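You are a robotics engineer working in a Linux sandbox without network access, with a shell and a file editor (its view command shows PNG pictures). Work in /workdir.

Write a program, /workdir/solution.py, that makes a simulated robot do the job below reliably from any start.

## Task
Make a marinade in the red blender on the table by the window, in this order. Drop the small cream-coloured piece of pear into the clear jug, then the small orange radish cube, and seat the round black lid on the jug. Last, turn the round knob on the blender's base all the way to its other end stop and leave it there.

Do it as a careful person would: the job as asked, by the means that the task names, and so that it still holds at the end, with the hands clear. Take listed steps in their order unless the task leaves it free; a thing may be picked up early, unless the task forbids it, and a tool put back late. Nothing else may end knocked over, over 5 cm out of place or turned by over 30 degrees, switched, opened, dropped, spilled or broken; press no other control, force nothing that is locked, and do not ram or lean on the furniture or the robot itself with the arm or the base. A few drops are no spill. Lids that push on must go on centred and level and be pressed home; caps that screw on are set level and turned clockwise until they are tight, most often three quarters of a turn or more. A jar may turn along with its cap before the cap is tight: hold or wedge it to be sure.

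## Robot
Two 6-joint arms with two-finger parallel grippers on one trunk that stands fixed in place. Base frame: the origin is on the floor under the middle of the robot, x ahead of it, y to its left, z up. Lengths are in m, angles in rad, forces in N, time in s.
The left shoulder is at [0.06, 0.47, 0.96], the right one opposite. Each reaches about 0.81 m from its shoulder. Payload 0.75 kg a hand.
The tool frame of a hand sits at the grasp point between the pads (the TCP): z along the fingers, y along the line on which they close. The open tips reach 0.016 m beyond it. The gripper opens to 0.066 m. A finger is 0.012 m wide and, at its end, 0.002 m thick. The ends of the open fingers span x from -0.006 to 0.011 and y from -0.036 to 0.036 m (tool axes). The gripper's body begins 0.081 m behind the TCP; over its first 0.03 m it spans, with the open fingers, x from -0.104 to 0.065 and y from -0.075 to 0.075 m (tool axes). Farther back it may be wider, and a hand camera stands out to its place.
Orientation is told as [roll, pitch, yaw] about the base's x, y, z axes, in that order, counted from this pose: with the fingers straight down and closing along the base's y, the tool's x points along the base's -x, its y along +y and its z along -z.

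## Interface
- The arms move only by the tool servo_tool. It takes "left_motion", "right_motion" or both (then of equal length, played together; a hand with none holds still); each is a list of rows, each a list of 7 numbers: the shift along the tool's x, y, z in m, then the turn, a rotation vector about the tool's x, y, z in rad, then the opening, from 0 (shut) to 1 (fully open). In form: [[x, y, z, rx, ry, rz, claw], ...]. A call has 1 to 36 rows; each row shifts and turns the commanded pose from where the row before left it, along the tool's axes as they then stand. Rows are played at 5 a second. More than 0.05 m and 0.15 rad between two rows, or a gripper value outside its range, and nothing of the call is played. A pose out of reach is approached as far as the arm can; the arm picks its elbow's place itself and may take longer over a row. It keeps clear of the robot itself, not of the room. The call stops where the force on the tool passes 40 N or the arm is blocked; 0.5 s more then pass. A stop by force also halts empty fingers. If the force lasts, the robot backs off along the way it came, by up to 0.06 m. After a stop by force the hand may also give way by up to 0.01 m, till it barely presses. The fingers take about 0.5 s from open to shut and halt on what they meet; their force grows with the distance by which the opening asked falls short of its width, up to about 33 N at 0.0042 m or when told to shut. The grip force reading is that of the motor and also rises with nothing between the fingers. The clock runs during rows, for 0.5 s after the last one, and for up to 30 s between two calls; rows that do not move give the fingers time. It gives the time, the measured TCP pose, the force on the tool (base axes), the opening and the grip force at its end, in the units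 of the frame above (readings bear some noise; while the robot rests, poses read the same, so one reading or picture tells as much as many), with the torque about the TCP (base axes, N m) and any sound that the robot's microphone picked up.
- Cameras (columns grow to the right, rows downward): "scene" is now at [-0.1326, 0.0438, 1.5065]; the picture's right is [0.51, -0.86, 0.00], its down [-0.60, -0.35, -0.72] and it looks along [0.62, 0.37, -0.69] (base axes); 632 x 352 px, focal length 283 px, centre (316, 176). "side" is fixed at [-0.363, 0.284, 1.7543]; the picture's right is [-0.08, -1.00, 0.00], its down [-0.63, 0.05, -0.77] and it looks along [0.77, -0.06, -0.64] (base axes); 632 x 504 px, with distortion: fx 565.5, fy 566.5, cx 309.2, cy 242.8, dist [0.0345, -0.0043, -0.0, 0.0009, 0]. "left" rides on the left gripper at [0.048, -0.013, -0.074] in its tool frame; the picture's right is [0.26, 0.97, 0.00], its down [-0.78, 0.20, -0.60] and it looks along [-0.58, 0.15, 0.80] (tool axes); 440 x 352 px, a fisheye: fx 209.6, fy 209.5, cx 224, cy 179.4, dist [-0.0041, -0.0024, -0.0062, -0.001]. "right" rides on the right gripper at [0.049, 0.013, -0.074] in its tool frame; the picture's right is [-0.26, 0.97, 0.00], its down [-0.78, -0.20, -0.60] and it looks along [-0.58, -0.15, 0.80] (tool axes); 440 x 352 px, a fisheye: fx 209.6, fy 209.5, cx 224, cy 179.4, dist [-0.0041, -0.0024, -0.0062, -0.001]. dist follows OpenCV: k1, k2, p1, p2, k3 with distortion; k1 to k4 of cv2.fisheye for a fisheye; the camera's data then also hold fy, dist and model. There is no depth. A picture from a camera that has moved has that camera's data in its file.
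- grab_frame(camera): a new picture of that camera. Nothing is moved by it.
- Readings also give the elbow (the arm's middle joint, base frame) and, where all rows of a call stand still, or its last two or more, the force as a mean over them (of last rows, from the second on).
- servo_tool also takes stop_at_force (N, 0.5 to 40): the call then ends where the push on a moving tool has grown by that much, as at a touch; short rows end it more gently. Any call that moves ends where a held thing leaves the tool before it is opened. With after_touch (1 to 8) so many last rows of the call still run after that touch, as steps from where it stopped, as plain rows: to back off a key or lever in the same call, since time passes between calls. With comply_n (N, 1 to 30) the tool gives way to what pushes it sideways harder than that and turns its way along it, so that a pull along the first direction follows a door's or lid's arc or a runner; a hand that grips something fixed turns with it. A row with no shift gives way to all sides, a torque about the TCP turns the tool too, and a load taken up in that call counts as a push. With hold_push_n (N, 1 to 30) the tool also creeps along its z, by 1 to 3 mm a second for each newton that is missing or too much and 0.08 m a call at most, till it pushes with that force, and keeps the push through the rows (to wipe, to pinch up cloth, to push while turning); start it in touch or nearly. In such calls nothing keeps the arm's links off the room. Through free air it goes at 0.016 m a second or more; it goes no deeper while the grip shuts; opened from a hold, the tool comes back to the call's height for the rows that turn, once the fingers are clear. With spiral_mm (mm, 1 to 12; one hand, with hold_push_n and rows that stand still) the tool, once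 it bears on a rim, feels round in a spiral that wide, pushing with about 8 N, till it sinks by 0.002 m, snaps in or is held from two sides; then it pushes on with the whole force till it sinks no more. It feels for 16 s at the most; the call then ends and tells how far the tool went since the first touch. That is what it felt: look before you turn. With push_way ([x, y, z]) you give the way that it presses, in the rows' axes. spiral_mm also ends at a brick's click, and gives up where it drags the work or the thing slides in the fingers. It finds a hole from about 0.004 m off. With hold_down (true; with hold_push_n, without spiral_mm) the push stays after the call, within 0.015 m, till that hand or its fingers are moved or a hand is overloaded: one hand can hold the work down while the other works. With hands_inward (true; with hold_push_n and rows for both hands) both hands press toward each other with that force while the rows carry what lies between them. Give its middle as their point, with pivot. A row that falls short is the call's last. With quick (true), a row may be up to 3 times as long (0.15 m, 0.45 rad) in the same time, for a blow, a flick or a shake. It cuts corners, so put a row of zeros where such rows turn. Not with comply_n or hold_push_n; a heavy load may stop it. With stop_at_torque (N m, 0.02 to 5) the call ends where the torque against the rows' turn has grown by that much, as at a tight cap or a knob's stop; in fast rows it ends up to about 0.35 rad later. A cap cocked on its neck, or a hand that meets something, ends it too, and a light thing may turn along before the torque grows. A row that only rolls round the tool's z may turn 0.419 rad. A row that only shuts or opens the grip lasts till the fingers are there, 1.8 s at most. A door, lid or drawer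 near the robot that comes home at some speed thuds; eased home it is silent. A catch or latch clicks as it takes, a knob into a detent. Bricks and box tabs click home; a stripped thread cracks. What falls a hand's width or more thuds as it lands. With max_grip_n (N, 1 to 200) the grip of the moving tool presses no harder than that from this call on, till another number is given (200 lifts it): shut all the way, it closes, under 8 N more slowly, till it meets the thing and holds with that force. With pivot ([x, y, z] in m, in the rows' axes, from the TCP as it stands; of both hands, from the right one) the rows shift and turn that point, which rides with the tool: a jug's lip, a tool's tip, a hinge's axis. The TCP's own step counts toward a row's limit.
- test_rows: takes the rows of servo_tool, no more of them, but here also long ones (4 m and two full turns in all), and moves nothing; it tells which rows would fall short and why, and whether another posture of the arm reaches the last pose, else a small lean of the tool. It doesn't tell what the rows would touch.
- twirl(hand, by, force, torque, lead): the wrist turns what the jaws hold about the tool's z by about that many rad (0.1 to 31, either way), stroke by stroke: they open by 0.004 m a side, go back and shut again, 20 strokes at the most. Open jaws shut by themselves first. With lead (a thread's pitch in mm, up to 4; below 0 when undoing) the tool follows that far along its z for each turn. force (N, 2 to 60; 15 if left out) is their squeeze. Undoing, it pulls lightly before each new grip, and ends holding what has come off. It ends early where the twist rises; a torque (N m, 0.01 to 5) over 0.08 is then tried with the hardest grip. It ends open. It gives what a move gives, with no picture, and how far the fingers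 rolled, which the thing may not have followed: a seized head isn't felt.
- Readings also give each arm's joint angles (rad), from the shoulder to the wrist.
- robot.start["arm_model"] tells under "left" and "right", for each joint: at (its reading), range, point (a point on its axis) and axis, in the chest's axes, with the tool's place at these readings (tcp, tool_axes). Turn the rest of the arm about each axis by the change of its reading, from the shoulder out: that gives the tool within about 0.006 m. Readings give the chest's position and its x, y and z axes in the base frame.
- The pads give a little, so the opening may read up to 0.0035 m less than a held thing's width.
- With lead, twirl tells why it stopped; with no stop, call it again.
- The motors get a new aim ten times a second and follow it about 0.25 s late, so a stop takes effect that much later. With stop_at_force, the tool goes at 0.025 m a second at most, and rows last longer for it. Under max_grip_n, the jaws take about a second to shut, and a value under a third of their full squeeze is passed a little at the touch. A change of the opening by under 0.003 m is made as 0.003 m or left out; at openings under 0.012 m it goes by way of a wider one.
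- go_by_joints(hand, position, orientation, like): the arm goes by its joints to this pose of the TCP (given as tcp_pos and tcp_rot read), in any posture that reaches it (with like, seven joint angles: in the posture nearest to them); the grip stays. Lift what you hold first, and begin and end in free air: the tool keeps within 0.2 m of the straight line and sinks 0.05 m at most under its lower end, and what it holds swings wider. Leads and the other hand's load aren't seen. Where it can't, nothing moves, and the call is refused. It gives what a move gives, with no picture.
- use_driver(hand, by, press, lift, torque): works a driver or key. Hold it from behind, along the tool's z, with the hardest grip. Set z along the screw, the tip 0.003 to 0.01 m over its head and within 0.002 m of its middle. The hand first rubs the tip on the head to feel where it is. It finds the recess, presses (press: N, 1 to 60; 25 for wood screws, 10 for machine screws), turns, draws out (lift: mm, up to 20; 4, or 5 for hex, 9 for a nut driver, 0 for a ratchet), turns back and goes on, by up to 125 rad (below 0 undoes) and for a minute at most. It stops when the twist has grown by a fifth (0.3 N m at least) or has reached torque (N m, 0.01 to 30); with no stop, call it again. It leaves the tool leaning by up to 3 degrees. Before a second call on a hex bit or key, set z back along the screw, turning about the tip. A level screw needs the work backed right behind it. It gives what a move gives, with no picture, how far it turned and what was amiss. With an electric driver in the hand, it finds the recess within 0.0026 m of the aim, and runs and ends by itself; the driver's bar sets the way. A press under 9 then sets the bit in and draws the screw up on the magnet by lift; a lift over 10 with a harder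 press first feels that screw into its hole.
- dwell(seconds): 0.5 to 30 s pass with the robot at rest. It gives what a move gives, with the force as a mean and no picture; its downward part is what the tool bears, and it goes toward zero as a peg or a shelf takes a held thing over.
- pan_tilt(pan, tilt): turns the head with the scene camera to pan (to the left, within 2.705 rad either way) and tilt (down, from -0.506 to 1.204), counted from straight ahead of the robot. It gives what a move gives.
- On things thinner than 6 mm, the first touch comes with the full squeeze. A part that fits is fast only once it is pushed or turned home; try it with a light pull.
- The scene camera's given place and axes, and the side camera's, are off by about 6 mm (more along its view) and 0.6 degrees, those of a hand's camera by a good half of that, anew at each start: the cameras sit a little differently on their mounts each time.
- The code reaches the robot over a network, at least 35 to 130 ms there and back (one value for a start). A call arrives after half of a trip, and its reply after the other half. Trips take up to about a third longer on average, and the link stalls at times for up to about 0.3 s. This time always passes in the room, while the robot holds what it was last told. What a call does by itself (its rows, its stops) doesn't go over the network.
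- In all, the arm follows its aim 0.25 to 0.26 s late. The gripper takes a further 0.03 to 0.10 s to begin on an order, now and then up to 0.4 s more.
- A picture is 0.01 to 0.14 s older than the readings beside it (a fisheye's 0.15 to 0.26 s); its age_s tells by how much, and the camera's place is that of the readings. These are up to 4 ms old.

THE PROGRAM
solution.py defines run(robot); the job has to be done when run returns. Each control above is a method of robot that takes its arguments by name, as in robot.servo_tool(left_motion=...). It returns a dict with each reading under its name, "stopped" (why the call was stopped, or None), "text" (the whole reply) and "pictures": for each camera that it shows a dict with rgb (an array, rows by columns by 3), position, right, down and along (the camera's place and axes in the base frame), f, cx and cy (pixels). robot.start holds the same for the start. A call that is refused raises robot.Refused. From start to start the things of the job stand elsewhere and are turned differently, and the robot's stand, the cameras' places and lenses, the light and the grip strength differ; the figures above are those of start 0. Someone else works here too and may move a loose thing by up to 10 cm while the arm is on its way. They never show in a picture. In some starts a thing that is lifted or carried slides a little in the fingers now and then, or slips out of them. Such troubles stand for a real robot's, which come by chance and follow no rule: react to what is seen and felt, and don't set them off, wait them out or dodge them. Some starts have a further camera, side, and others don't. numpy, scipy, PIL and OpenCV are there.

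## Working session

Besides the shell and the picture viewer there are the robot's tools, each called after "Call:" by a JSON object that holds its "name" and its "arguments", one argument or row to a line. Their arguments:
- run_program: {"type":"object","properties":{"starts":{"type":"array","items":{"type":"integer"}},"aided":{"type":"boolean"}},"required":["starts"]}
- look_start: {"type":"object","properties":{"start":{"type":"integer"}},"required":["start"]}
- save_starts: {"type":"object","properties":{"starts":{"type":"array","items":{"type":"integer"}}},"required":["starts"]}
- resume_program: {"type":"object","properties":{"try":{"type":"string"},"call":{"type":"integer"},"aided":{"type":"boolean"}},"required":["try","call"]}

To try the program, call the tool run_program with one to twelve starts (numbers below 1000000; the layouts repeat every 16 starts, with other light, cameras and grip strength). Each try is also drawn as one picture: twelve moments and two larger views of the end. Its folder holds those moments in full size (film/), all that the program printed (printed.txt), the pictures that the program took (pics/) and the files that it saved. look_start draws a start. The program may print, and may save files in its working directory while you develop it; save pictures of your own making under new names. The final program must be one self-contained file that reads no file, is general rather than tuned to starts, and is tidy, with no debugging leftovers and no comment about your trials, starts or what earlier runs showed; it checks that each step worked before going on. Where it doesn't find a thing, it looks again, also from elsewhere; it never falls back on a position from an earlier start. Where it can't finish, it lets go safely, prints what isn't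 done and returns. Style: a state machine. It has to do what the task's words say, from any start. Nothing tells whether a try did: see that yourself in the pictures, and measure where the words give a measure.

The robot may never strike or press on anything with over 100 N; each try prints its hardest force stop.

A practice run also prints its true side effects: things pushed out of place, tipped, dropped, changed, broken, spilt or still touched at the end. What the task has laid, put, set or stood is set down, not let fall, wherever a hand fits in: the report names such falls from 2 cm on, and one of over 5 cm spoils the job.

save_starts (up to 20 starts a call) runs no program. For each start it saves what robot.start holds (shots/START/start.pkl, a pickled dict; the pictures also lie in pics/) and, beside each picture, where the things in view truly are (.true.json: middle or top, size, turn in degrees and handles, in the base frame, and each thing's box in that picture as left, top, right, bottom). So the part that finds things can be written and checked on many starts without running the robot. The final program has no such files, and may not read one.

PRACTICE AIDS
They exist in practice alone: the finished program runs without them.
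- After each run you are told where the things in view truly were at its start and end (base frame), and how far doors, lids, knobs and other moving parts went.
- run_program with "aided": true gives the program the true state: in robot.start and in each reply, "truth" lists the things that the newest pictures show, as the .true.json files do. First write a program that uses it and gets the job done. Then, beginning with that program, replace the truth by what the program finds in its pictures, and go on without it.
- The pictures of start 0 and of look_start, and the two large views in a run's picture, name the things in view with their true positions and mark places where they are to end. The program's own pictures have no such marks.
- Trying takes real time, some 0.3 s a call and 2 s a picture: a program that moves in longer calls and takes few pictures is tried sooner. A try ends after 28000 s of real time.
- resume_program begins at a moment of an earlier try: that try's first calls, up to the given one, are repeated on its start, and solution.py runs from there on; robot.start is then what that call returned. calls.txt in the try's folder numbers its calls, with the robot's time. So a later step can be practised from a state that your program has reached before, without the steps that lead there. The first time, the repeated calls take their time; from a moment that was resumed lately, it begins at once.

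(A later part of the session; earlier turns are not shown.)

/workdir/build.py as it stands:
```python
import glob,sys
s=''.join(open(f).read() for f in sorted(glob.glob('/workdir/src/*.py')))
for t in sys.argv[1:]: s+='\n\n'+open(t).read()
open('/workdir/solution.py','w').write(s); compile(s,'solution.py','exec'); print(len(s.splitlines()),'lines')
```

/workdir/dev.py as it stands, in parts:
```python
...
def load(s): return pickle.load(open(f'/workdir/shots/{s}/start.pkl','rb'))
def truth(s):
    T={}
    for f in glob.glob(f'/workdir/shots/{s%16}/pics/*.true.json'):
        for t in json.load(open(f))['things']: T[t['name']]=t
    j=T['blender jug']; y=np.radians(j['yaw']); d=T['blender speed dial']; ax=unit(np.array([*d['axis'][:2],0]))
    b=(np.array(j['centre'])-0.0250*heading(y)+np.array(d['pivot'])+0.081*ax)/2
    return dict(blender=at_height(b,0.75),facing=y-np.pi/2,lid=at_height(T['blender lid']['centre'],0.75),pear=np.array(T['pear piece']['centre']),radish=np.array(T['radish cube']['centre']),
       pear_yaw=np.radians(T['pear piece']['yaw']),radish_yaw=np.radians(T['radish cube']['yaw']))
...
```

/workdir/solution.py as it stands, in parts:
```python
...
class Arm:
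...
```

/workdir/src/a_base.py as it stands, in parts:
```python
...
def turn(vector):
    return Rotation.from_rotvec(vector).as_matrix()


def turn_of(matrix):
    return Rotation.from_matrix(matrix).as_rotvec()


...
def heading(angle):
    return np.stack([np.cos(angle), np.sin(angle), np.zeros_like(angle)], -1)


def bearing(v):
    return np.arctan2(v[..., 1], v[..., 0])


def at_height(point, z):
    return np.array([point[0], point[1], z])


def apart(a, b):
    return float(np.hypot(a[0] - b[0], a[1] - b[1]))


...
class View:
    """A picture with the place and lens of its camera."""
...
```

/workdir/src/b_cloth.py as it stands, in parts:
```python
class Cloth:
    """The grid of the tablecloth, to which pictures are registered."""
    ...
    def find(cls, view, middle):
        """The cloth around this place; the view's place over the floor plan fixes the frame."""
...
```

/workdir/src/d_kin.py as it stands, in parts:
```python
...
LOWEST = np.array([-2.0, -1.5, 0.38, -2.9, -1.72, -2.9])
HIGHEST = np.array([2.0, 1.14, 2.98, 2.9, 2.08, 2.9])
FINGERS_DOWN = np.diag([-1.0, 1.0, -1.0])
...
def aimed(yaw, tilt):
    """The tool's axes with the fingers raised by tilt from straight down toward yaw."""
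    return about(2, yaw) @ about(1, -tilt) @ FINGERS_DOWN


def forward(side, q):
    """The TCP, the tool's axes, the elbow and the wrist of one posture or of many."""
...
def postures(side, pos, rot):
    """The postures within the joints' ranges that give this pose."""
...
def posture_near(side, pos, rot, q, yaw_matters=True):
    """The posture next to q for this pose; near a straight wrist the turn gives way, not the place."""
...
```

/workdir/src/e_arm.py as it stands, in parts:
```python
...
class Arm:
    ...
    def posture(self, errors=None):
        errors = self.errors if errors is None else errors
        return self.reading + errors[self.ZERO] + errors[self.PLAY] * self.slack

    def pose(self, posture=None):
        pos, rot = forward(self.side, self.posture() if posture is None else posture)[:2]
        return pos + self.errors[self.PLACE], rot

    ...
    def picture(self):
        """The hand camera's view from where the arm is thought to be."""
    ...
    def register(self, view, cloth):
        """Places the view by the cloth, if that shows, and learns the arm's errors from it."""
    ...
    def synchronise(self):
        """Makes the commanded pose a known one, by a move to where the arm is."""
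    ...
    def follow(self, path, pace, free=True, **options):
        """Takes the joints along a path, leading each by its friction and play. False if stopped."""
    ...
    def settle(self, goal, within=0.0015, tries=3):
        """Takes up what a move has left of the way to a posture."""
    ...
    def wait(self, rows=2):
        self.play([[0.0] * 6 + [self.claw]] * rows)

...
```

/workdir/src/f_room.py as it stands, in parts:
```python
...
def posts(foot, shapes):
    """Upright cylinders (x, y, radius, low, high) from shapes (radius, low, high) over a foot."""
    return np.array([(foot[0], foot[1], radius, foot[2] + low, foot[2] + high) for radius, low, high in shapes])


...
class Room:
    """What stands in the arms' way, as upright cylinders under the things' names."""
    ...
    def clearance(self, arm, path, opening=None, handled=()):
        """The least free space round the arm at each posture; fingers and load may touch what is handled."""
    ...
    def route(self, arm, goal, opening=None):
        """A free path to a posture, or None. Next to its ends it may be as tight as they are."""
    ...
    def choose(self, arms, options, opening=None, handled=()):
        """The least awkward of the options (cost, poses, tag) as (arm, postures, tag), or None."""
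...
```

```bash
cd /workdir && cat > src/g_poses.py <<'EOF'


def blender_posts(foot, facing):
    """The blender with its jug, the jug's handle and the dial."""
    body = posts(foot, [(0.086, 0, 0.075), (0.08, 0, 0.11), (0.07, 0, 0.135), (0.058, 0, 0.22), (0.063, 0.22, 0.28),
                        (0.069, 0.28, 0.355)])
    handle = [posts(foot + reach * heading(facing + np.pi / 2), [(0.02, 0.215, 0.34)]) for reach in (0.08, 0.104)]
    return np.concatenate([body] + handle)


def lowest_tip(tilt):
    """How far the fingertips' lowest corner lies under the TCP."""
    return 0.016 * np.cos(tilt) + max(0.011 * np.sin(tilt), -0.006 * np.sin(tilt))


def piece_grasps(centre, yaw, oblong):
    for quarter, tilt in itertools.product(range(4), np.radians([0, 15, -15, 30, -30, 45, 55])):
        rot = aimed(yaw + quarter * np.pi / 2, tilt)
        pos = at_height(centre - rot @ PINCH, TABLE_Z + 0.004 + lowest_tip(tilt))
        yield 0.8 * abs(tilt) + 0.3 * (oblong and quarter % 2), [(pos - 0.06 * rot[:, 2], rot), (pos, rot)], None


def poses_over(arm, point, tilts, lifts, swings=(0, 15, -15, 30, -30)):
    """Options with the TCP at these heights over a point, the fingers pointing away from the shoulder."""
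    for tilt, swing in itertools.product(tilts, np.radians(swings)):
        rot = aimed(bearing(point - SHOULDER[arm.side]) + swing, tilt)
        yield 0.3 * abs(tilt) + abs(swing), [(point + lift * UP, rot) for lift in lifts], tilt


PINCH = np.array([0.0025, 0.0, 0.009])
EOF
cat > exp/collect.py <<'EOF'
import pickle, time
np.set_printoptions(precision=4,suppress=True,linewidth=200)
LOG=[]
def run(robot):
    T={t['name']:t for t in robot.start['truth']}
    j=T['blender jug']; y=np.radians(j['yaw']); foot=at_height(np.array(j['centre'])-0.025*heading(y),0.75); facing=y-np.pi/2
    lid=at_height(T['blender lid']['centre'],0.75)
    scene=View(robot.start['pictures']['scene']); cloth=Cloth.find(scene,(foot+lid)/2)
    arms=[Arm(robot,s) for s in ('left','right')]; room=Room(arms)
    room.things['blender']=blender_posts(foot,facing); room.things['lid']=posts(lid,[(0.075,0,0.022),(0.026,0,0.04)])
    def look(arm,tag):
        arm.wait(1)
        raw=arm.picture(); st=dict(side=arm.side,reading=arm.reading.copy(),slack=arm.slack.copy(),mount=arm.mount,errors=arm.errors.copy(),width=arm.width)
        v=arm.register(raw,cloth)
        LOG.append((tag,st,raw.rgb.astype(np.uint8),{k:x for k,x in v.__dict__.items() if k not in('rgb','open')},(raw.pos,raw.rot)))
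        print('  look',tag,v.registered,np.degrees(turn_of(v.rot@raw.rot.T)).round(2),((v.pos-raw.pos)*1000).round(1))
    def go(arm,q,tag):
        t=time.time(); path=room.route(arm,q)
        if path is None: print('NO ROUTE',tag); return False
        t=time.time()-t
        if arm.command is None: arm.synchronise()
        ok=arm.follow(path,arm.FAST); e1=(arm.pose()[0]-arm.pose(q)[0])*1000; j1=(arm.posture()-q)*1000
        arm.settle(q); e2=(arm.pose()[0]-arm.pose(q)[0])*1000
        print(tag,arm.side,ok,len(path),'plan %.1f'%t,'t',arm.reply['time'],q.round(2),e1.round(1),j1.round(0),e2.round(1),arm.reply['stopped'])
        return True
    def visit(choice,tag):
        if choice is None: print('NO POSE',tag); return
        arm,path,_=choice
        if go(arm,path[0],tag): look(arm,tag)
        return arm
    try:
        for name in ('pear piece','radish cube'):
            c=np.array(T[name]['centre']); yaw=np.radians(T[name]['yaw'])
            use=[a for a in arms if room.choose([a],poses_over(a,foot+(0,0,0.37),np.radians(np.arange(30,85,10)),(0.04,0)))]
            ch=room.choose(use,piece_grasps(c,yaw,name[0]=='p'),0.066,('table',))
            if ch is None: print('NO GRASP',name); continue
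            a=ch[0]
            visit(room.choose([a],poses_over(a,c,np.radians([0,15,30,45]),(0.2,))),name+' high')
            visit(ch,name+' near')
        visit(room.choose([a],poses_over(a,foot+(0,0,0.37),np.radians(np.arange(30,85,10)),(0.0,))),'drop')
        b=[x for x in arms if x is not a][0]
        top=foot+(0,0,0.36); opts=[]
        for dist,up,tilt,sw in itertools.product((0.28,0.35,0.45,0.55,0.7),(0.06,0.12),np.radians([20,35,50]),np.radians([0,15,30])):
            yw=bearing(top-SHOULDER[b.side])+sw*(1 if b.side=='right' else -1)
            opts.append((3*dist+0.5*tilt-0.3*sw,[(top-dist*heading(yw)+up*UP,aimed(yw,tilt))],None))
        visit(room.choose([b],opts),'observer')
        go(b,b.rest,'rest')
        for x in sorted(arms,key=lambda x:apart(lid,SHOULDER[x.side]))[:1]:
            visit(room.choose([x],poses_over(x,lid,np.radians([0,15,30,45]),(0.16,))),'lid high')
            visit(room.choose([x],poses_over(x,lid,np.radians([50]),(0.1,))),'lid near')
        dial=foot+0.092*heading(facing)+(0,0,0.085)
        for back,tilts in ((0.10,[15,30,45,0]),(0.05,[50,45,55])):
            opts=[(0.3*k,[(dial-back*aimed(facing+np.pi,t)[:,2]+0.02*heading(facing),aimed(facing+np.pi,t))],None) for k,t in enumerate(np.radians(tilts))]
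            visit(room.choose(arms,opts),'dial %.2f'%back)
    finally:
        pickle.dump((LOG,cloth.__dict__,T),open('log.pkl','wb'))
        for a in arms: print(a.side,(a.errors*1000).round(1),'\n',(a.lag*1000).round(1))
EOF
python3 build.py exp/collect.py
cat > fake.py <<'EOF'
# kinematic stand-in for the robot, for planner tests
import sys; from dev import *
import types
class Fake:
    class Refused(Exception): pass
    def __init__(s,n):
        s.start=load(n); s.start['truth']=list({t['name']:t for f in glob.glob(f'/workdir/shots/{n%16}/pics/*.true.json') for t in json.load(open(f))['things']}.values())
        s.o=dict(s.start); s.q={}; s.t=0
        for h in ('left','right'):
            m=-1 if h=='left' else 1; s.q[h]=np.array(s.o[h+'_joint angles'])[[0,1,3,4,5,6]]*(m,1,1,m,1,m)
    def out(s):
        for h,q in s.q.items():
            m=-1 if h=='left' else 1; p,R=forward(h,q)[:2]; a=q*(m,1,1,m,1,m)
            s.o[h+'_tcp_pos']=list(p); s.o[h+'_tcp_rot']=list(Rotation.from_matrix(R@FINGERS_DOWN).as_euler('xyz')); s.o[h+'_joint angles']=[a[0],a[1],0,*a[2:]]
        s.o['time']=round(s.t,1); return dict(s.o)
    def go_by_joints(s,**k): return s.out()
    def servo_tool(s,**k):
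        for h in s.q:
            for r in k.get(h+'_motion',[]):
                p,R=forward(h,s.q[h])[:2]; s.q[h]=posture_near(h,p+R@r[:3],R@turn(r[3:6]),s.q[h]); s.t+=0.2
        return s.out()
    def grab_frame(s,camera):
        p=dict(s.start['pictures'][camera]); p['rgb']=p['rgb']*0; return dict(pictures={camera:p})
if __name__=='__main__':
    import os; os.chdir('/tmp')
    ns={}; exec(open('/workdir/solution.py').read(),ns)
    for n in map(int,sys.argv[1:]): print('== start',n); ns['run'](Fake(n))
EOF
time python3 fake.py 0 6 12 15 | grep -v look
```

```text
827 lines
== start 0
NO GRASP pear piece
NO GRASP radish cube
left [0. 0. 0. 0. 0. 0. 4. 4. 4. 4. 4. 4. 0. 0. 0. 0. 0. 0. 0. 0. 0.] 
 [[ 5. 32.  9.  2. 10.  5.]
 [-2. -1. -4. -8. -3. -1.]]
right [0. 0. 0. 0. 0. 0. 4. 4. 4. 4. 4. 4. 0. 0. 0. 0. 0. 0. 0. 0. 0.] 
 [[ 5. 32.  9.  2. 10.  5.]
 [-2. -1. -4. -8. -3. -1.]]Traceback (most recent call last):
  File "/workdir/fake.py", line 27, in <module>
    for n in map(int,sys.argv[1:]): print('== start',n); ns['run'](Fake(n))
                                                         ~~~~~~~~~^^^^^^^^^
  File "<string>", line 810, in run
UnboundLocalError: cannot access local variable 'a' where it is not associated with a value

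real	0m1.652s
user	0m1.464s
sys	0m0.155s
```

```bash
cd /workdir && cat > t_dbg.py <<'EOF'
from fake import *
r=Fake(0); T=truth(0)
arms=[Arm(r,s) for s in ('left','right')]; room=Room(arms)
room.things['blender']=blender_posts(T['blender'],T['facing'])
a=arms[0]
print(a.reading, room.clearance(a,a.reading[None]))
for o in list(poses_over(a,T['blender']+(0,0,0.37),np.radians([50]),(0.04,0)))[:2]+list(piece_grasps(T['pear'],T['pear_yaw'],True))[::7]:
    for p in o[1]:
        q=a.postures(*p); print(p[0],q,[room.clearance(a,x[None],0.066,('table',)) for x in q])
EOF
python3 t_dbg.py
```

```text
[-0.0008 -0.3368  1.5888 -0.001   1.8986  0.0018] [0.2012]
[0.5082 0.146  1.16  ] [array([-0.6259,  0.1465,  1.2897, -0.    ,  0.8327,  0.    ])] [array([0.0396])]
[0.5082 0.146  1.12  ] [array([-0.6259,  0.1371,  1.436 , -0.    ,  0.6958,  0.    ])] [array([-0.0004])]
[0.5082 0.146  1.16  ] [array([-0.7233,  0.1728,  1.254 ,  0.3494,  0.9052, -0.4581]), array([-0.7233,  0.1728,  1.254 , -2.7922, -0.9052,  2.6835])] [array([0.0396]), array([0.0396])]
[0.5082 0.146  1.12  ] [array([-0.7233,  0.162 ,  1.4026,  0.3943,  0.7768, -0.5252]), array([-0.7233,  0.162 ,  1.4026, -2.7473, -0.7768,  2.6163])] [array([-0.0004]), array([-0.0004])]
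[0.2934 0.1213 0.83  ] [array([-0.9809,  0.4273,  1.7814,  0.    ,  0.9329, -0.7017])] [array([0.0445])]
[0.2934 0.1213 0.77  ] [array([-0.9809,  0.5561,  1.8073,  0.    ,  0.7782, -0.7017])] [array([0.0287])]
[0.2917 0.1244 0.83  ] [array([-0.9802,  0.4181,  1.7974,  0.    ,  0.9261, -2.2718])] [array([0.0569])]
[0.2917 0.1244 0.77  ] [array([-0.9802,  0.548 ,  1.8234,  0.    ,  0.7702, -2.2718])] [array([0.036])]
[0.2886 0.1227 0.83  ] [array([-0.9887,  0.4174,  1.7987,  0.    ,  0.9255,  2.4322])] [array([0.0699])]
[0.2886 0.1227 0.77  ] [array([-0.9887,  0.5474,  1.8247,  0.    ,  0.7695,  2.4322])] [array([0.0138])]
[0.2903 0.1196 0.83  ] [array([-0.9893,  0.4266,  1.7826,  0.    ,  0.9323,  0.8607])] [array([0.0561])]
[0.2903 0.1196 0.77  ] [array([-0.9893,  0.5555,  1.8086,  0.    ,  0.7775,  0.8607])] [array([0.0348])]
```

```bash
cd /workdir && sed -i 's/foot+(0,0,0.37)/foot+(0,0,0.39)/g' exp/collect.py && python3 build.py exp/collect.py && time python3 fake.py 0 6 12 15 | grep -v look
```

```text
827 lines
== start 0
pear piece high left True 24 plan 0.1 t 5.2 [-0.98  0.24  1.6   0.    1.3   0.  ] [-7.6 -3.5 -7.3] [  1.  10.  11. -45.  -9.   7.] [-3.2 -1.6  8.2] None
pear piece near left True 16 plan 0.0 t 8.8 [-0.98  0.43  1.78  0.    0.93 -0.7 ] [-8.2  3.8 -6.1] [ -4.   3.  21. -20.  -4.  11.] [-0.1 -0.3 -0.4] None
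radish cube high left True 16 plan 0.0 t 12.0 [-0.87  0.11  1.87 -0.    0.64 -0.  ] [ 2.8  3.3 -0.4] [10.  1. -2. -2.  7. 23.] [1.1 0.8 0.1] None
radish cube near left True 33 plan 0.1 t 17.2 [-1.02  0.53  1.63  0.32  0.96  1.54] [-2.7 -5.2  0.9] [-14.  -1.   1.  13. -11.  -6.] [ 0.3 -0.3  0.1] None
drop left True 37 plan 1.2 t 24.0 [-0.63  0.07  1.55  0.    0.47  0.  ] [ 3.7  5.7 -5.5] [ 19.   5.   4. -42.   7.  -2.] [ 0.1  0.4 -0.6] None
observer right True 20 plan 0.0 t 29.4 [ 0.94  0.29  0.85 -0.    1.66  0.  ] [ 4.3  3.9 -8.1] [-20.  19.  -1.  43.  -9. -10.] [-5.2  0.1  6.6] None
rest right True 20 plan 0.0 t 34.8 [ 0.   -0.34  1.59  0.    1.9   0.  ] [-0.6 -2.8 -3.7] [  8.  10.   5. -25.  10.   9.] [0.2 1.4 0.4] None
lid high left True 21 plan 0.2 t 40.2 [-0.43  0.01  2.08  0.    1.05 -0.  ] [-0.7  7.7 -3.1] [  2.   7.   4.  35.  12. -17.] [3.5 5.6 0.6] None
lid near left True 33 plan 0.0 t 45.2 [-0.43  0.02  2.77  0.   -0.51 -0.  ] [-3.3 -3.3 -0.4] [-18.  -8.  -0. -15.  20.  -1.] [-2.  -4.   0.1] None
dial 0.10 left True 32 plan 0.1 t 50.2 [-1.07  0.24  1.82  0.6   0.95 -1.49] [-1.2 -8.7 -1.3] [ -3.  11. -16. -21. -16.   9.] [-0.4 -0.9  0.6] None
dial 0.05 left True 14 plan 0.0 t 54.0 [-1.17  0.4   1.98  1.21  0.89 -2.14] [ -7.5 -10.8  -2.7] [-13.  -4.   1.  -7. -43.   1.] [ 0.8  1.1 -0.4] None
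left [0. 0. 0. 0. 0. 0. 4. 4. 4. 4. 4. 4. 0. 0. 0. 0. 0. 0. 0. 0. 0.] 
 [[ -9.   16.9  15.2 -42.8   9.8  30.9]
 [-11.4  11.9   8.  -62.8 -23.9  10.8]]
right [0. 0. 0. 0. 0. 0. 4. 4. 4. 4. 4. 4. 0. 0. 0. 0. 0. 0. 0. 0. 0.] 
 [[  6.   32.3   8.6  11.2  10.9   4. ]
 [-19.9  19.3   7.   -0.    8.    0.9]]
== start 6
pear piece high right True 29 plan 0.2 t 6.6 [ 0.84  0.59  1.13 -0.    0.9   0.  ] [ -3.8  -0.2 -15.3] [ -5.  17.  13.  36.  -1. -14.] [-2.7  2.4  8.6] None
pear piece near right True 31 plan 0.0 t 11.0 [ 1.05  0.95  0.91 -0.55  1.19  1.5 ] [-7.2  6.4  1.5] [11. -7.  4. 17. -9.  3.] [-0.8  0.5 -0.2] None
NO GRASP radish cube
drop right True 35 plan 2.3 t 17.2 [ 0.57  0.38  1.11  0.    0.6  -0.  ] [  5.   -4.  -18.7] [-15.  18.  18.  32.  -5.  -3.] [ 1.4 -1.2  2.2] None
observer left True 18 plan 0.0 t 23.0 [-0.83  0.21  1.05 -0.    1.27  0.  ] [  3.7  -1.4 -11.9] [ 19.  13.  16. -44. -13.   3.] [-4.7  1.2  9. ] None
rest left True 18 plan 0.0 t 28.6 [ 0.   -0.34  1.59  0.    1.9   0.  ] [-1.3  6.9 -4. ] [ 1. 10.  6. 36. 13. -8.] [ 1.1 -0.2  2.8] None
lid high left True 30 plan 0.0 t 35.4 [-0.49  0.76  1.11  0.    0.49 -0.  ] [-14.4 -16.2 -11.7] [-26.  -0.  37. -43. -26.   8.] [-1.8  1.8 -5. ] None
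lid near left True 7 plan 0.0 t 38.6 [-0.49  0.82  1.24  0.    0.21 -0.  ] [ -5.9   3.2 -12.4] [  1.   3.  30. -23. -16.  21.] [ 0.4  0.8 -0.8] None
dial 0.10 left True 15 plan 0.0 t 43.0 [-0.84  0.72  1.02  0.01  0.87 -0.03] [-0.4 -1.4 12.5] [ -5. -20.   1.  15.  -2. -26.] [-3.7 -3.4  0.3] None
dial 0.05 left True 16 plan 0.0 t 47.2 [-0.84  0.7   1.41  0.11  0.16 -0.13] [-6.4 -4.6  0.7] [ -8.  -3.   2. -77.   5.  68.] [-1.3 -0.6 -0. ] None
left [0. 0. 0. 0. 0. 0. 4. 4. 4. 4. 4. 4. 0. 0. 0. 0. 0. 0. 0. 0. 0.] 
 [[ -0.9  12.   41.  -21.2  -9.9  55.8]
 [ -2.7   9.   33.5 -81.5 -15.5  18.8]]
right [0. 0. 0. 0. 0. 0. 4. 4. 4. 4. 4. 4. 0. 0. 0. 0. 0. 0. 0. 0. 0.] 
 [[-0.7 24.1 21.3 42.6  1.5 -6. ]
 [-8.3 14.6 17.4 21.2 -6.4 -7. ]]
== start 12
pear piece high left True 24 plan 0.0 t 4.2 [ 0.18 -0.83  2.65  0.    0.8  -0.  ] [-7.2  1.6 -2. ] [ 13. -18.   8.   1.  29.   3.] [ 0.3 -0.  -1.9] None
pear piece near left True 21 plan 0.0 t 9.6 [ 0.51 -0.05  2.55 -0.36  0.77 -0.93] [-6.3  7.1 -6.2] [ 12.  11.  13.  42. -31. -29.] [-1.7  1.  -0.2] None
radish cube high left True 32 plan 0.5 t 15.2 [-0.3  -0.5   2.41  0.    0.97 -0.  ] [-0.8 -4.8  1.9] [ -3.  -3.  -4. -24.   3.  39.] [ 0.  -1.1  0.4] None
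radish cube near left True 15 plan 0.0 t 19.4 [-0.5   0.13  2.31  0.22  0.91  0.58] [-4.2 -5.6 -4.2] [-17.   3.  14. -12. -27.  30.] [-0.1 -0.1  0.2] None
drop left True 36 plan 1.0 t 26.4 [ 0.09 -0.53  2.13  0.    0.49 -0.  ] [ 1.6 -0.1  0.6] [  6.   7. -10. -27.   8. -12.] [-0.   1.8 -0.1] None
observer right True 26 plan 0.0 t 33.4 [ 1.21  0.31  1.02  0.    0.94 -0.  ] [ 3.8  3.4 -2.6] [-19.  16. -14.  56.  -3. -12.] [-6.  -1.   8.7] None
rest right True 26 plan 0.0 t 40.0 [-0.   -0.34  1.59 -0.    1.9  -0.  ] [-1.2 -3.  -7.3] [  7.  11.  17. -25.   7.  17.] [ 0.1  1.3 -0.3] None
lid high left True 26 plan 0.2 t 45.6 [0.99 0.25 1.76 0.   1.13 0.  ] [-1.5  7.   7.7] [ -2.  -8. -16.  33.   2. -30.] [-3.1  1.1 -0.2] None
lid near left True 32 plan 0.0 t 51.2 [ 0.99  0.18  2.49  0.   -0.4  -0.  ] [-13.4  10.8   5.4] [ 48. -13.  -4.  28.   8.   7.] [-8.7  5.2  0. ] None
dial 0.10 left True 25 plan 0.0 t 56.6 [ 0.07 -0.75  2.75  0.03  0.62 -0.06] [-7.5 -3.  -2.1] [-22. -17.   5.  15.  40.   8.] [-0.2 -5.8 -0.4] None
NO POSE dial 0.05
left [0. 0. 0. 0. 0. 0. 4. 4. 4. 4. 4. 4. 0. 0. 0. 0. 0. 0. 0. 0. 0.] 
 [[14.5  5.6 12.8 65.9 45.4 -6.9]
 [ 6.5 -8.3  6.6  5.2 17.5 -1.3]]
right [0. 0. 0. 0. 0. 0. 4. 4. 4. 4. 4. 4. 0. 0. 0. 0. 0. 0. 0. 0. 0.] 
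 [[  5.6  32.7   9.   11.3  11.4   6.3]
 [-18.4  17.7   1.8  -0.3   9.1   2.5]]
== start 15
pear piece high right True 15 plan 0.0 t 4.6 [0.35 0.32 1.48 0.   1.34 0.  ] [ -3.5   3.1 -17.3] [  3.  28.  17.  13. -13.  -9.] [-0.8  0.9  1.7] None
pear piece near right True 13 plan 0.0 t 8.2 [0.34 0.49 1.66 0.   0.98 0.59] [-10.5  -1.4 -12.1] [ 4. 14. 25.  3. -4. -5.] [0.6 0.5 1.2] None
radish cube high right True 13 plan 0.0 t 10.6 [0.47 0.08 1.82 0.   1.25 0.  ] [-0.1 -1.5  1.7] [-4. -1. -4.  1. 10. -6.] [-0.3 -0.5  0.9] None
radish cube near right True 18 plan 0.0 t 14.4 [0.46 0.3  2.   0.   0.84 0.81] [-2.4  1.3 -1.5] [ 4.  1.  4.  6. -2. -9.] [-1.1  0.  -0.9] None
drop right True 29 plan 0.9 t 20.6 [-0.25 -0.39  2.03  0.    0.46 -0.  ] [-1.  -3.5  2.4] [ 10.   1. -12. -84.  19.  51.] [-0.6 -2.1  0.1] None
observer left True 26 plan 0.0 t 27.2 [-1.2   0.44  0.7  -0.    1.4   0.  ] [ 2.1 -1.3 -5.2] [ 23.  -2.  23. -58. -20.   5.] [-3.5 -1.2 -0.2] None
rest left True 25 plan 0.0 t 33.2 [-0.   -0.34  1.59  0.    1.9  -0.  ] [-4.7  8.1 -2.1] [ 1.  2.  7. 42. 21.  1.] [-0.4  0.5 -0.9] None
lid high right True 44 plan 0.3 t 39.8 [ 0.1   0.83  0.85 -0.19  0.96  0.38] [ -1.5 -12.9  -9.3] [-15.  -8.  49. -26. -43.  19.] [-2.9  6.7 -7. ] None
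lid near right True 18 plan 0.0 t 43.6 [ 0.13  0.77  1.34 -0.96  0.32  1.16] [-2.7  2.6 -7.5] [  1.   6.  10.  11. -14. -16.] [ 2.9 -1.5  5. ] None
dial 0.10 right True 23 plan 0.0 t 48.6 [ 0.36  0.41  1.56 -0.47  1.43  2.14] [-2.8  4.4  0.4] [ -6.  -1. -12.  44.  13.  -9.] [ 0.7 -0.3  0.9] None
dial 0.05 right True 7 plan 0.0 t 51.0 [ 0.44  0.63  1.55 -0.73  1.52  2.35] [ 2.1  4.2 -1.7] [  7.   3.  -4.   1. -11.   4.] [ 0.6 -0.4 -0.4] None
left [0. 0. 0. 0. 0. 0. 4. 4. 4. 4. 4. 4. 0. 0. 0. 0. 0. 0. 0. 0. 0.] 
 [[ 28.5  32.8  26.6   1.7  10.9   5.6]
 [  5.5  -2.6   8.7 -30.5  -1.5   3.6]]
right [0. 0. 0. 0. 0. 0. 4. 4. 4. 4. 4. 4. 0. 0. 0. 0. 0. 0. 0. 0. 0.] 
 [[  3.5  26.9  25.9  26.6  -4.4  -6.4]
 [  1.3  24.1  21.4  -2.5 -11.  -18.1]]
real	0m11.489s
user	0m11.427s
sys	0m0.241s
```

```bash
cd /workdir && cat > t_dbg.py <<'EOF'
from fake import *
r=Fake(6); T=truth(6)
arms=[Arm(r,s) for s in ('left','right')]; room=Room(arms)
room.things['blender']=blender_posts(T['blender'],T['facing'])
a=arms[1]
for o in list(piece_grasps(T['radish'],T['radish_yaw'],False)):
    for p in o[1]:
        q=a.postures(*p)
        if q: print(o[0],p[0],q,[room.clearance(a,x[None],0.066,('table',)) for x in q])
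EOF
python3 t_dbg.py
```

```text
0.41887902047863906 [0.5021 0.0209 0.8253] [array([ 0.9451,  1.066 ,  0.6881, -0.4231,  1.0419,  0.9397]), array([ 0.9451,  1.066 ,  0.6881,  2.7185, -1.0419, -2.2019])] [array([0.0454]), array([0.0454])]
0.6283185307179586 [0.4876 0.0186 0.8155] [array([ 1.0176,  0.9458,  1.075 , -0.8878,  0.7631,  1.4145]), array([ 1.0176,  0.9458,  1.075 ,  2.2538, -0.7631, -1.7271])] [array([0.0548]), array([0.0548])]
0.7679448708775051 [0.4796 0.0174 0.8066] [array([ 1.0613,  0.9489,  1.2052, -1.2699,  0.7397,  1.803 ]), array([ 1.0613,  0.9489,  1.2052,  1.8717, -0.7397, -1.3386])] [array([0.0468]), array([0.0468])]
0.41887902047863906 [0.4978 0.0203 0.8228] [array([ 0.9504,  1.0493,  0.7297, -0.4311,  1.0214, -2.1844]), array([ 0.9504,  1.0493,  0.7297,  2.7105, -1.0214,  0.9572])] [array([0.046]), array([0.046])]
```

```bash
cd /workdir && python3 - <<'EOF'
s=open('src/g_poses.py').read()
s=s.replace('''    for quarter, tilt in itertools.product(range(4), np.radians([0, 15, -15, 30, -30, 45, 55])):
        rot = aimed(yaw + quarter * np.pi / 2, tilt)''','''    for quarter, skew, tilt in itertools.product(range(4), np.radians([0, 15, -15, 30, -30]),
                                                 np.radians([0, 15, -15, 30, -30, 45, 55])):
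        rot = aimed(yaw + quarter * np.pi / 2 + skew, tilt)''').replace("yield 0.8 * abs(tilt) + 0.3","yield 0.8 * abs(tilt) + 3 * abs(skew) + 0.3")
open('src/g_poses.py','w').write(s)
s=open('src/d_kin.py').read()
s=s.replace('HIGHEST = np.array([2.0, 1.14,','HIGHEST = np.array([2.0, 1.17,')
open('src/d_kin.py','w').write(s)
EOF
python3 build.py exp/collect.py && python3 fake.py 6 | grep -v look | cut -c1-110
```

```text
828 lines
== start 6
pear piece high right True 29 plan 0.3 t 6.6 [ 0.84  0.59  1.13 -0.    0.9   0.  ] [ -3.8  -0.2 -15.3] [ -5.  
pear piece near right True 39 plan 0.1 t 12.6 [ 0.95  1.03  0.69 -0.25  1.34 -1.88] [-6.6  4.  -0.7] [ 10. -13
radish cube high right True 56 plan 0.1 t 19.8 [ 0.93  0.87  0.72 -0.55  0.96  0.83] [5.8 0.4 2.2] [ -8.  10. 
radish cube near right True 13 plan 0.0 t 23.2 [ 1.02  0.95  1.07 -0.89  0.76  1.41] [-8.   6.2 -2.1] [ 13.   
drop right True 36 plan 2.5 t 29.8 [ 0.57  0.38  1.11  0.    0.6  -0.  ] [  6.7  -7.  -10.8] [-18.  17.  -5.  
observer left True 18 plan 0.0 t 35.6 [-0.83  0.21  1.05 -0.    1.27  0.  ] [  3.7  -1.4 -11.9] [ 19.  13.  16
rest left True 18 plan 0.0 t 41.2 [ 0.   -0.34  1.59  0.    1.9   0.  ] [-1.3  6.9 -4. ] [ 1. 10.  6. 36. 13. 
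lid high left True 27 plan 0.0 t 48.2 [-0.49  0.94  0.64  0.    1.03 -0.  ] [-14.5 -16.4 -12. ] [-24. -22.  80
lid near left True 17 plan 0.0 t 52.2 [-0.49  0.82  1.24  0.    0.21 -0.  ] [-4.6  2.1 -5.6] [  1.  -5.  26. -
dial 0.10 left True 15 plan 0.0 t 56.4 [-0.84  0.72  1.02  0.01  0.87 -0.03] [-1.8 -2.4  9.5] [ -6. -14.  -2. 
dial 0.05 left True 16 plan 0.0 t 60.6 [-0.84  0.7   1.41  0.11  0.16 -0.13] [-6.7 -4.8 -3.4] [ -9.   4.   0. 
left [0. 0. 0. 0. 0. 0. 4. 4. 4. 4. 4. 4. 0. 0. 0. 0. 0. 0. 0. 0. 0.] 
 [[ -0.8  13.   42.8 -20.9  -6.9  49.1]
 [ -2.8   8.2  30.  -79.1 -13.9  17.1]]
right [0. 0. 0. 0. 0. 0. 4. 4. 4. 4. 4. 4. 0. 0. 0. 0. 0. 0. 0. 0. 0.] 
 [[ 3.2 27.6 31.  51.3  9.6 -1.6]
 [-6.6 15.4 10.6 26.1 -1.8 -7.5]]
```

Call:
{"name": "run_program", "arguments": {
  "starts": [1,6,12,15],
  "aided": true
}}

```text
start 1: the program ran to its end; ended at 76 s after 56 calls; force stops 0; side effects: none; picture: runs/007_start1/film.png
truly, at the start (base frame, m): pear piece middle [0.365, 0.144, 0.759], turned 101.0 degrees; blender jug middle [0.573, 0.006, 1.003], turned -95.0 degrees; radish cube middle [0.34, -0.041, 0.76], turned 114.0 degrees; blender lid middle [0.543, 0.317, 0.769], turned 179.0 degrees; blender speed dial middle [0.483, 0.038, 0.835], turned to 0.0 degrees (shut 0.0, open 120.0)
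truly, at the end (base frame, m): pear piece middle [0.365, 0.144, 0.759], turned 101.0 degrees; blender jug middle [0.573, 0.006, 1.003], turned -95.0 degrees; radish cube middle [0.34, -0.041, 0.76], turned 114.0 degrees; blender lid middle [0.543, 0.317, 0.769], turned 179.0 degrees; blender speed dial middle [0.483, 0.038, 0.835], turned to 0.0 degrees (shut 0.0, open 120.0); blender middle [0.575, 0.03, 0.825], turned -95.0 degrees; cloth napkin middle [0.814, -0.01, 0.751], its own corners [[0.865, 0.066, 0.751], [0.864, 0.065, 0.752], [0.847, -0.093, 0.751], [0.848, -0.092, 0.751]], 52% lying open
truly, parts that move: blender speed dial turns from 0 (shut) to 120 (open) degrees: 0 at the start, 0 to 0 on the way, 0 at the end
 -0.  ] [-0.8 -0.2 -3.6] [-2.  7.  2.  1. -1.  1.] [ 0.2 -0.7 -0.6] None
  look pear piece high True [ 0.36 -1.33 -2.4 ] [ 4.9 11.1  2.2]
pear piece near left True 12 plan 0.0 t 14.1 [-0.82  0.51  1.64  0.    0.99  0.56] [ 2.5 -0.5  0.9] [ 3. -1. -2.  1. -6. -4.] [-1.7  2.1 -1.3] None
  look pear piece near True [ 0.43  0.26 -0.05] [-0.2 -0.6 -3.2]
radish cube high left True 17 plan 0.0 t 21.6 [-1.07  0.69  0.88  0.    1.31 -0.01] [-1.7  2.2 -3.5] [-0.  1.  8. -1.  6. -0.] [-1.2 -0.3 -0.8] None
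  look radish cube high True [-0.06  0.2  -0.07] [-3.6  0.2 -0.6]
radish cube near left True 10 plan 0.0 t 24.5 [-1.06  0.74  1.23 -0.03  0.91  0.1 ] [ 0.4  0.2 -1.1] [ 2.  5. -7. -6.  8.  3.] [ 0.4  0.2 -1.1] None
  look radish cube near True [ 0.1  -0.03  0.23] [ 2.4  1.6 -0.9]
drop left True 20 plan 0.8 t 31.2 [-0.72  0.59  0.75  0.02  0.75 -0.02] [-0.7  0.4  0.4] [-2.  2. -9.  7. 14.  1.] [-0.7  0.4  0.4] None
  look drop True [ 0.17 -0.6   0.21] [1.1 2.3 3.1]
observer right True 17 plan 0.0 t 39.9 [ 0.77  0.1   1.11 -0.    1.58  0.  ] [ 1.2  0.4 -2.7] [-2.  4.  4.  1. -3. -7.] [ 0.2 -0.5  0.5] None
  look observer True [-0.73 -5.59  2.13] [ 7.5 16.6 -2.5]
rest right True 17 plan 0.0 t 45.4 [-0.   -0.34  1.59  0.    1.9   0.  ] [-2.8  1.8  4.3] [  3. -18.   0.   6.  -4.   6.] [-0.5 -0.8 -0.1] None
lid high left True 18 plan 0.6 t 52.4 [-0.32  0.61  1.18  0.    1.36 -0.02] [-1. -1.  1.] [-2. -6.  7. -2. -5. -6.] [-0.2  0.4 -0.7] None
  look lid high True [ 0.11  0.35 -0.42] [-4.3 -3.1 -1.5]
lid near left True 33 plan 0.0 t 60.5 [-0.32  0.4   2.06 -0.05 -0.2   0.04] [ 2.5 -0.1  5.3] [  2.  -7.  -5.  15.   1. -14.] [-2.8  0.3 -3.2] None
  look lid near True [ 0.04 -0.1   0.06] [-0.5  0.8  0.9]
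dial 0.10 left True 27 plan 0.1 t 68.4 [-1.02  0.56  1.31  0.5   1.   -1.15] [ 0.4 -0.6 -1.7] [-0.  3.  2.  3. -6. -4.] [-2.  -0.9  0.5] None
  look dial 0.10 True [-0.1  -0.18  0.04] [0.7 0.7 1. ]
dial 0.05 left True 14 plan 0.0 t 75.1 [-1.09  0.63  1.54  1.14  0.79 -1.79] [-0.1 -1.7 -0.8] [ -2.   7. -11.  -9.   6.  12.] [1.7 0.7 0.8] None
  look dial 0.05 True [ 0.08  0.34 -0.1 ] [-1.3  0.5 -2. ]
left [ 4.1  3.2 -5.8 24.8 -6.3 41.7  1.1  1.5  1.7  2.9  3.   3.1 -4.4  6.4 -0.1  0.4  1.6  0.4  0.7  2.6  0.6] 
 [[ 2.3 51.7  8.5 -7.2  7.9  4.2]
 [-3.2  7.7 -9.4 -7.8 -0.4  4.5]]
right [ 11.5   8.5 -10.4 -61.2 -58.3 -49.1   4.2   4.    4.    3.9   3.9   4.1  -3.2  12.2  -0.5  -0.6   1.5   0.7   2.1  -0.8  -1.4] 
 [[ 3.9 30.2  8.3  5.2  6.3  6.2]
 [-1.6 -5.3 -3.3 -3.5 -0.5  0.2]]

start 6: the program ran to its end; ended at 88 s after 58 calls; force stops 0; side effects: none; picture: runs/007_start6/film.png
truly, at the start (base frame, m): pear piece middle [0.469, -0.013, 0.759], turned -15.0 degrees; blender jug middle [0.579, -0.14, 1.003], turned -137.0 degrees; radish cube middle [0.534, 0.026, 0.76], turned 9.0 degrees; blender lid middle [0.658, 0.151, 0.769], turned -65.0 degrees; blender speed dial middle [0.535, -0.055, 0.835], turned to 0.0 degrees (shut 0.0, open 120.0)
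truly, at the end (base frame, m): pear piece middle [0.469, -0.013, 0.759], turned -15.0 degrees; blender jug middle [0.579, -0.14, 1.003], turned -137.0 degrees; radish cube middle [0.534, 0.026, 0.76], turned 9.0 degrees; blender lid middle [0.658, 0.151, 0.769], turned -65.0 degrees; blender speed dial middle [0.535, -0.055, 0.835], turned to 0.0 degrees (shut 0.0, open 120.0); blender middle [0.597, -0.123, 0.825], turned -137.0 degrees
truly, parts that move: blender speed dial turns from 0 (shut) to 120 (open) degrees: 0 at the start, 0 to 0 on the way, 0 at the end
] [-0.3 -3.9 -6.3] [-4.  2. 14. -1.  0. -8.] [ 0.8 -0.8 -5. ] None
  look pear piece high True [-1.48 -1.11  0.46] [ 7.1 -3.9  1.1]
pear piece near right True 39 plan 0.0 t 18.6 [ 0.95  1.03  0.69 -0.25  1.34 -1.88] [-0.5 -0.7 -3.7] [-2. 10. -9.  6.  8. -3.] [0.2 0.2 0.8] None
  look pear piece near True [0.18 0.12 0.25] [-2.2  5.7  1. ]
radish cube high right True 57 plan 0.1 t 29.2 [ 0.93  0.85  0.76 -0.56  0.94  0.85] [-0.4  0.4 -1.7] [ 1.  2.  2. -2. -2.  2.] [ 0.9 -0.6  0.9] None
  look radish cube high True [0.41 0.01 0.05] [1.  0.8 0.6]
radish cube near right True 13 plan 0.0 t 33.8 [ 1.02  0.93  1.1  -0.9   0.75  1.43] [0.5 0.3 3.6] [ 0. -6.  3. -8. -1.  5.] [-0.6  0.5 -0.2] None
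  look radish cube near False [0. 0. 0.] [0. 0. 0.]
drop right True 39 plan 1.4 t 42.4 [ 0.57  0.37  1.13 -0.    0.59  0.  ] [-2.2 -0.1  5. ] [  2. -10.   2.   0.  -0.  -3.] [-0.  -0.7 -0.3] None
  look drop True [ 0.45  0.12 -0.3 ] [-0.8  0.2 -1.4]
observer left True 18 plan 0.0 t 50.7 [-0.83  0.21  1.05 -0.    1.27  0.  ] [-1.8 -3.  -6.1] [-7.  5.  9.  1. -4. -7.] [-0.5  1.   0.5] None
  look observer True [-1.34  2.54 -0.67] [ 5.8  3.7 -3.5]
rest left True 18 plan 0.0 t 57.0 [ 0.   -0.34  1.59  0.    1.9   0.  ] [-0.9  2.1  3.2] [  6. -10.  -3.   3.  -4.  -0.] [-0.2 -0.5 -0.9] None
lid high left True 27 plan 0.0 t 65.6 [-0.51  0.92  0.69  0.01  1.01 -0.02] [ 0.2  0.7 -4.1] [ -1.  11. -10.   7.   9.  -4.] [ 0.3 -0.7 -4.3] None
  look lid high True [-0.02 -0.48 -0.08] [ 2.8 -0.8  5.8]
lid near left True 18 plan 0.0 t 72.9 [-0.51  0.8   1.28  0.07  0.18 -0.09] [ 0.6 -0.7  3. ] [-1. -4.  2.  8. -8. -3.] [ 1.  -1.6  3. ] None
  look lid near True [-0.22  0.14  0.59] [ 1.5  0.6 -1.5]
dial 0.10 left True 15 plan 0.0 t 80.4 [-0.86  0.7   1.05  0.03  0.86 -0.06] [0.9 3.  3. ] [  3. -10.   9.   5.  -0.  -4.] [-0.4 -1.   1.1] None
  look dial 0.10 True [-0.13  0.25  0.04] [-0.8 -0.2 -0.7]
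dial 0.05 left True 16 plan 0.0 t 87.5 [-0.87  0.69  1.42  0.23  0.16 -0.26] [-1.2 -0.6  1. ] [-2. -3.  1. -5.  2.  7.] [-0.5  0.3 -0.6] None
  look dial 0.05 True [0.21 0.15 0.57] [ 2.5  3.4 -1.6]
left [ 12.2  -4.8   5.3 -61.7  11.    5.5   2.2   2.9   4.2   2.7   3.5   2.9  11.6   5.8  -1.7   0.8   0.5   0.7  -4.4  -1.4  -0. ] 
 [[ 1.6 48.5 14.2 -1.1  8.8  6.1]
 [-0.7  6.5 -7.2 -3.9  2.8 11.5]]
right [ -0.8  -9.2  12.1 -20.3   0.   -1.8   3.2   3.8   3.7   3.5   3.9   3.5   4.3   3.   -0.3  -0.6  -2.   -1.    2.8  -2.6   0.2] 
 [[ 0.8 44.1 21.8  0.2 -0.7  1.4]
 [-2.4 -1.5 10.  -1.5 -6.1  0.6]]

start 12: the program ran to its end; ended at 78 s after 48 calls; force stops 0; side effects: none; picture: runs/007_start12/film.png
truly, at the start (base frame, m): pear piece middle [0.265, 0.507, 0.759], turned 8.0 degrees; blender jug middle [0.434, 0.48, 1.003], turned -84.0 degrees; radish cube middle [0.292, 0.398, 0.76], turned -161.0 degrees; blender lid middle [0.28, 0.807, 0.769], turned 28.0 degrees; blender speed dial middle [0.339, 0.495, 0.835], turned to 0.0 degrees (shut 0.0, open 120.0); blender middle [0.431, 0.505, 0.825], turned -84.0 degrees
truly, at the end (base frame, m): pear piece middle [0.265, 0.507, 0.759], turned 8.0 degrees; blender jug middle [0.434, 0.48, 1.003], turned -84.0 degrees; radish cube middle [0.292, 0.398, 0.76], turned -161.0 degrees; blender lid middle [0.28, 0.807, 0.769], turned 28.0 degrees; blender speed dial middle [0.339, 0.495, 0.835], turned to 0.0 degrees (shut 0.0, open 120.0); blender middle [0.431, 0.505, 0.825], turned -84.0 degrees
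truly, parts that move: blender speed dial turns from 0 (shut) to 120 (open) degrees: 0 at the start, 0 to 0 on the way, 0 at the end
pear piece high left True 24 plan 0.1 t 7.1 [ 0.18 -0.83  2.65  0.    0.8  -0.  ] [-0.1 -0.7  4.1] [ -3. -24.   3.  -0.  -3.  -3.] [0.2 0.8 0.4] None
  look pear piece high True [-0.93  0.79 -1.18] [13.6 -8.4 -3. ]
pear piece near left True 21 plan 0.1 t 13.4 [ 0.51 -0.05  2.55 -0.36  0.77 -0.93] [-1.4  0.7 -1.2] [-1.  3.  1. 10. -2. -3.] [ 0.9  1.  -0.1] None
  look pear piece near True [-0.09  0.02 -0.12] [ 1.8 -1.1  2.4]
radish cube high left True 31 plan 1.6 t 23.1 [-0.3  -0.56  2.45  0.    0.99 -0.  ] [-0.9 -0.2 -1.4] [-4.  4.  1.  3.  2. -7.] [-0.5  0.7  0.2] None
  look radish cube high True [ 0.32  0.65 -0.08] [-3.7  1.2 -2.4]
radish cube near left True 15 plan 0.0 t 27.9 [-0.51  0.09  2.36  0.22  0.9   0.57] [-0.8  0.3 -3. ] [ -0.  10.   2.   1.  -7. -12.] [-0.4 -0.6 -1.2] None
  look radish cube near True [-0.15 -0.36 -0.08] [ 2.3 -3.4  1.7]
drop left True 35 plan 1.6 t 38.6 [ 0.12 -0.58  2.16 -0.05  0.51  0.06] [-3.1 -2.6  0.3] [ -9. -10.   3.   9.  12.  -2.] [-0.8 -0.4  1.1] None
  look drop True [ 0.03 -0.47  0.21] [1.1 1.7 1.9]
observer right True 26 plan 0.0 t 49.2 [ 1.21  0.31  1.02  0.    0.94 -0.  ] [-0.1  0.7 -4.3] [ 1.  4.  4.  0.  1. -1.] [-0.7 -0.4 -2.3] None
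  look observer True [ 1.05  0.09 -0.19] [  3.7 -14.1   8.4]
rest right True 26 plan 0.0 t 58.9 [-0.   -0.34  1.59 -0.    1.9  -0.  ] [-3.9  0.1  5.7] [  3. -26.   2.  -3.  -8.  -0.] [ 0.6  0.5 -0.8] None
lid high left True 27 plan 0.2 t 63.5 [1.02 0.23 1.78 0.   1.13 0.03] [ 0.4  0.4 -1.1] [ 2.  1.  2. -6. -6. 10.] [ 0.4  0.4 -1.1] None
  look lid high True [-0.38  0.49  0.35] [-3.6 -0.5 -0.1]
lid near left True 32 plan 0.0 t 69.4 [ 1.04  0.18  2.5   0.1  -0.41 -0.06] [-1.   3.2 -0.5] [  5.   5. -10.  -4.  10.   2.] [-0.4  0.9 -0.1] None
  look lid near True [ 0.22  0.06 -0.49] [ 2.4 -0.3 -0.1]
dial 0.10 left True 26 plan 0.1 t 77.6 [ 0.13 -0.82  2.78 -0.02  0.66  0.03] [-0.5 -1.4 -0.8] [-8. -8.  8.  2. -8. -5.] [ 0.2 -0.3  0.3] None
  look dial 0.10 True [-0.21  0.04  0.04] [ 0.3 -0.4 -1.5]
NO POSE dial 0.05
left [ -8.1  -1.8   4.6 -16.6  18.8  16.2   2.3   1.6   1.7   2.5   1.8   3.7  13.3  -5.2  -0.7  -0.7  -1.3   2.7   4.3   1.    0.7] 
 [[ -3.   16.5  14.2  11.7   4.8  -3.4]
 [-13.6  -6.5   1.2   5.3  -3.6 -17.3]]
right [ -5.3 -14.1  -4.1   7.5   2.2   0.    4.1   3.9   4.    4.    4.    4.    2.8  -9.3  -0.1   0.7  -0.8  -0.8  -0.6  -0.5   0.2] 
 [[ 6.9 37.1 15.2 -0.7  3.7  5. ]
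 [ 2.9 -4.4  5.  -3.5 -6.7 -1. ]]

start 15: the program ran to its end; ended at 74 s after 54 calls; force stops 0; side effects: none; picture: runs/007_start15/film.png
truly, at the start (base frame, m): pear piece middle [0.476, -0.32, 0.759], turned 166.0 degrees; blender jug middle [0.435, -0.571, 1.003], turned 175.0 degrees; radish cube middle [0.387, -0.304, 0.76], turned 160.0 degrees; blender lid middle [0.715, -0.434, 0.769], turned 87.0 degrees; blender speed dial middle [0.467, -0.48, 0.835], turned to 0.0 degrees (shut 0.0, open 120.0); blender middle [0.46, -0.573, 0.825], turned 175.0 degrees
truly, at the end (base frame, m): pear piece middle [0.476, -0.32, 0.759], turned 166.0 degrees; blender jug middle [0.435, -0.571, 1.003], turned 175.0 degrees; radish cube middle [0.387, -0.304, 0.76], turned 160.0 degrees; blender lid middle [0.715, -0.434, 0.769], turned 87.0 degrees; blender speed dial middle [0.467, -0.48, 0.835], turned to 0.0 degrees (shut 0.0, open 120.0); blender middle [0.46, -0.573, 0.825], turned 175.0 degrees; cloth napkin middle [0.419, -0.84, 0.751], its own corners [[0.496, -0.891, 0.751], [0.494, -0.89, 0.752], [0.336, -0.874, 0.751], [0.337, -0.875, 0.751]], 52% lying open
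truly, parts that move: blender speed dial turns from 0 (shut) to 120 (open) degrees: 0 at the start, 0 to 0 on the way, 0 at the end
8 0.   1.34 0.  ] [ 0.4  0.4 -3.1] [-4.  4.  4. 10. -8. -0.] [ 0.4  0.2 -0. ] None
  look pear piece high True [-0.04  0.35  1.21] [3.9 5.1 0.7]
pear piece near right True 14 plan 0.0 t 10.1 [0.34 0.49 1.66 0.   0.98 0.59] [ 0.2  0.  -0.8] [-1.  5. -6.  1.  6.  1.] [ 0.2  0.  -0.8] None
  look pear piece near True [ 0.08  0.69 -0.48] [ 0.4 -0.8 -2.9]
radish cube high right True 13 plan 0.0 t 14.6 [ 0.47  0.07  1.83  0.    1.25 -0.  ] [-1.8 -0.6  2.8] [  3. -13.   7.  -5.  -1.   4.] [-0.4 -1.2 -0.7] None
  look radish cube high True [0.01 0.09 0.18] [ 1.5 -1.7  0.7]
radish cube near right True 18 plan 0.0 t 21.4 [0.46 0.29 2.02 0.   0.84 0.81] [ 1.6 -0.3 -0.7] [-3.  5. -6.  1.  2. -4.] [1.4 0.4 0.6] None
  look radish cube near True [-0.06 -0.17  0.3 ] [1.  0.3 0.6]
drop right True 29 plan 1.1 t 31.5 [-0.26 -0.41  2.04  0.02  0.46 -0.02] [-3.5  2.3  4.6] [  2. -18.   7.   9.  -2.  -3.] [-0.9  0.9  2.9] None
  look drop True [0.04 0.23 0.16] [-1.7  3.8 -4.5]
observer left True 26 plan 0.0 t 39.6 [-1.2   0.44  0.7  -0.    1.4   0.  ] [-1.  -3.2 -3.2] [ -5.   5.   3.   3. -10.  -0.] [-0.3  0.3 -1.2] None
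  look observer True [ 1.91 -2.92 -0.33] [4.7 9.5 0.2]
rest left True 26 plan 0.0 t 47.9 [-0.   -0.34  1.59  0.    1.9  -0.  ] [-4.6  0.3  4. ] [  3. -17.   0.  -2.   6.  -1.] [ 1.4 -0.  -0.2] None
lid high right True 31 plan 0.2 t 56.1 [ 0.1   0.79  0.93 -0.19  0.93  0.38] [ 0.8 -2.5 -4.3] [-3.  8. -1. -4. -5. -3.] [-1.3  1.5 -4.5] None
  look lid high True [ 0.1  -0.06 -0.05] [-0.2  0.6  0.7]
lid near right True 18 plan 0.0 t 61.7 [ 0.13  0.75  1.38 -1.    0.3   1.2 ] [0.9 1.7 1.9] [ 5.  1. -9. 13. 13. -9.] [ 0.1 -0.2  0.7] None
  look lid near True [ 0.08 -0.17  0.04] [ 1.5 -0.3  0.2]
dial 0.10 right True 24 plan 0.0 t 67.5 [ 0.36  0.38  1.6  -0.47  1.42  2.15] [ 3.  -1.5  4.7] [ -3. -11.  -1.  -7.  -9.  12.] [ 1.1 -0.2 -0.1] None
  look dial 0.10 True [0.07 0.25 0.1 ] [ 1.   0.4 -0.6]
dial 0.05 right True 7 plan 0.0 t 73.5 [ 0.44  0.6   1.6  -0.73  1.5   2.37] [-1.4 -2.2 -2.3] [-3.  1.  9. -3. -5.  2.] [1.3 0.7 2.9] None
  look dial 0.05 True [-0.03 -0.04  0.2 ] [ 0.6 -0.7  0.3]
left [ 0.1 -4.5  2.2 45.2 15.  30.3  4.   4.   4.   4.1  4.   4.  -1.   3.5 -0.   0.4  0.  -0.3 -0.9  0.1  0.6] 
 [[ 1.6 26.1 15.1  5.7  2.7  4. ]
 [-2.2 -2.6 -2.2 -5.8 -4.4 -1.8]]
right [  7.    3.1  -2.    6.    8.6 -18.3   2.1   1.6   2.9   2.    3.    2.7   9.3   2.4  -1.6   1.3   0.6  -1.3   1.1   1.5  -0.4] 
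 [[ 0.3 41.7 10.2  9.2  1.5 -0.3]
 [-2.4  1.7  0.1  0.  -4.7 -7.7]]
```

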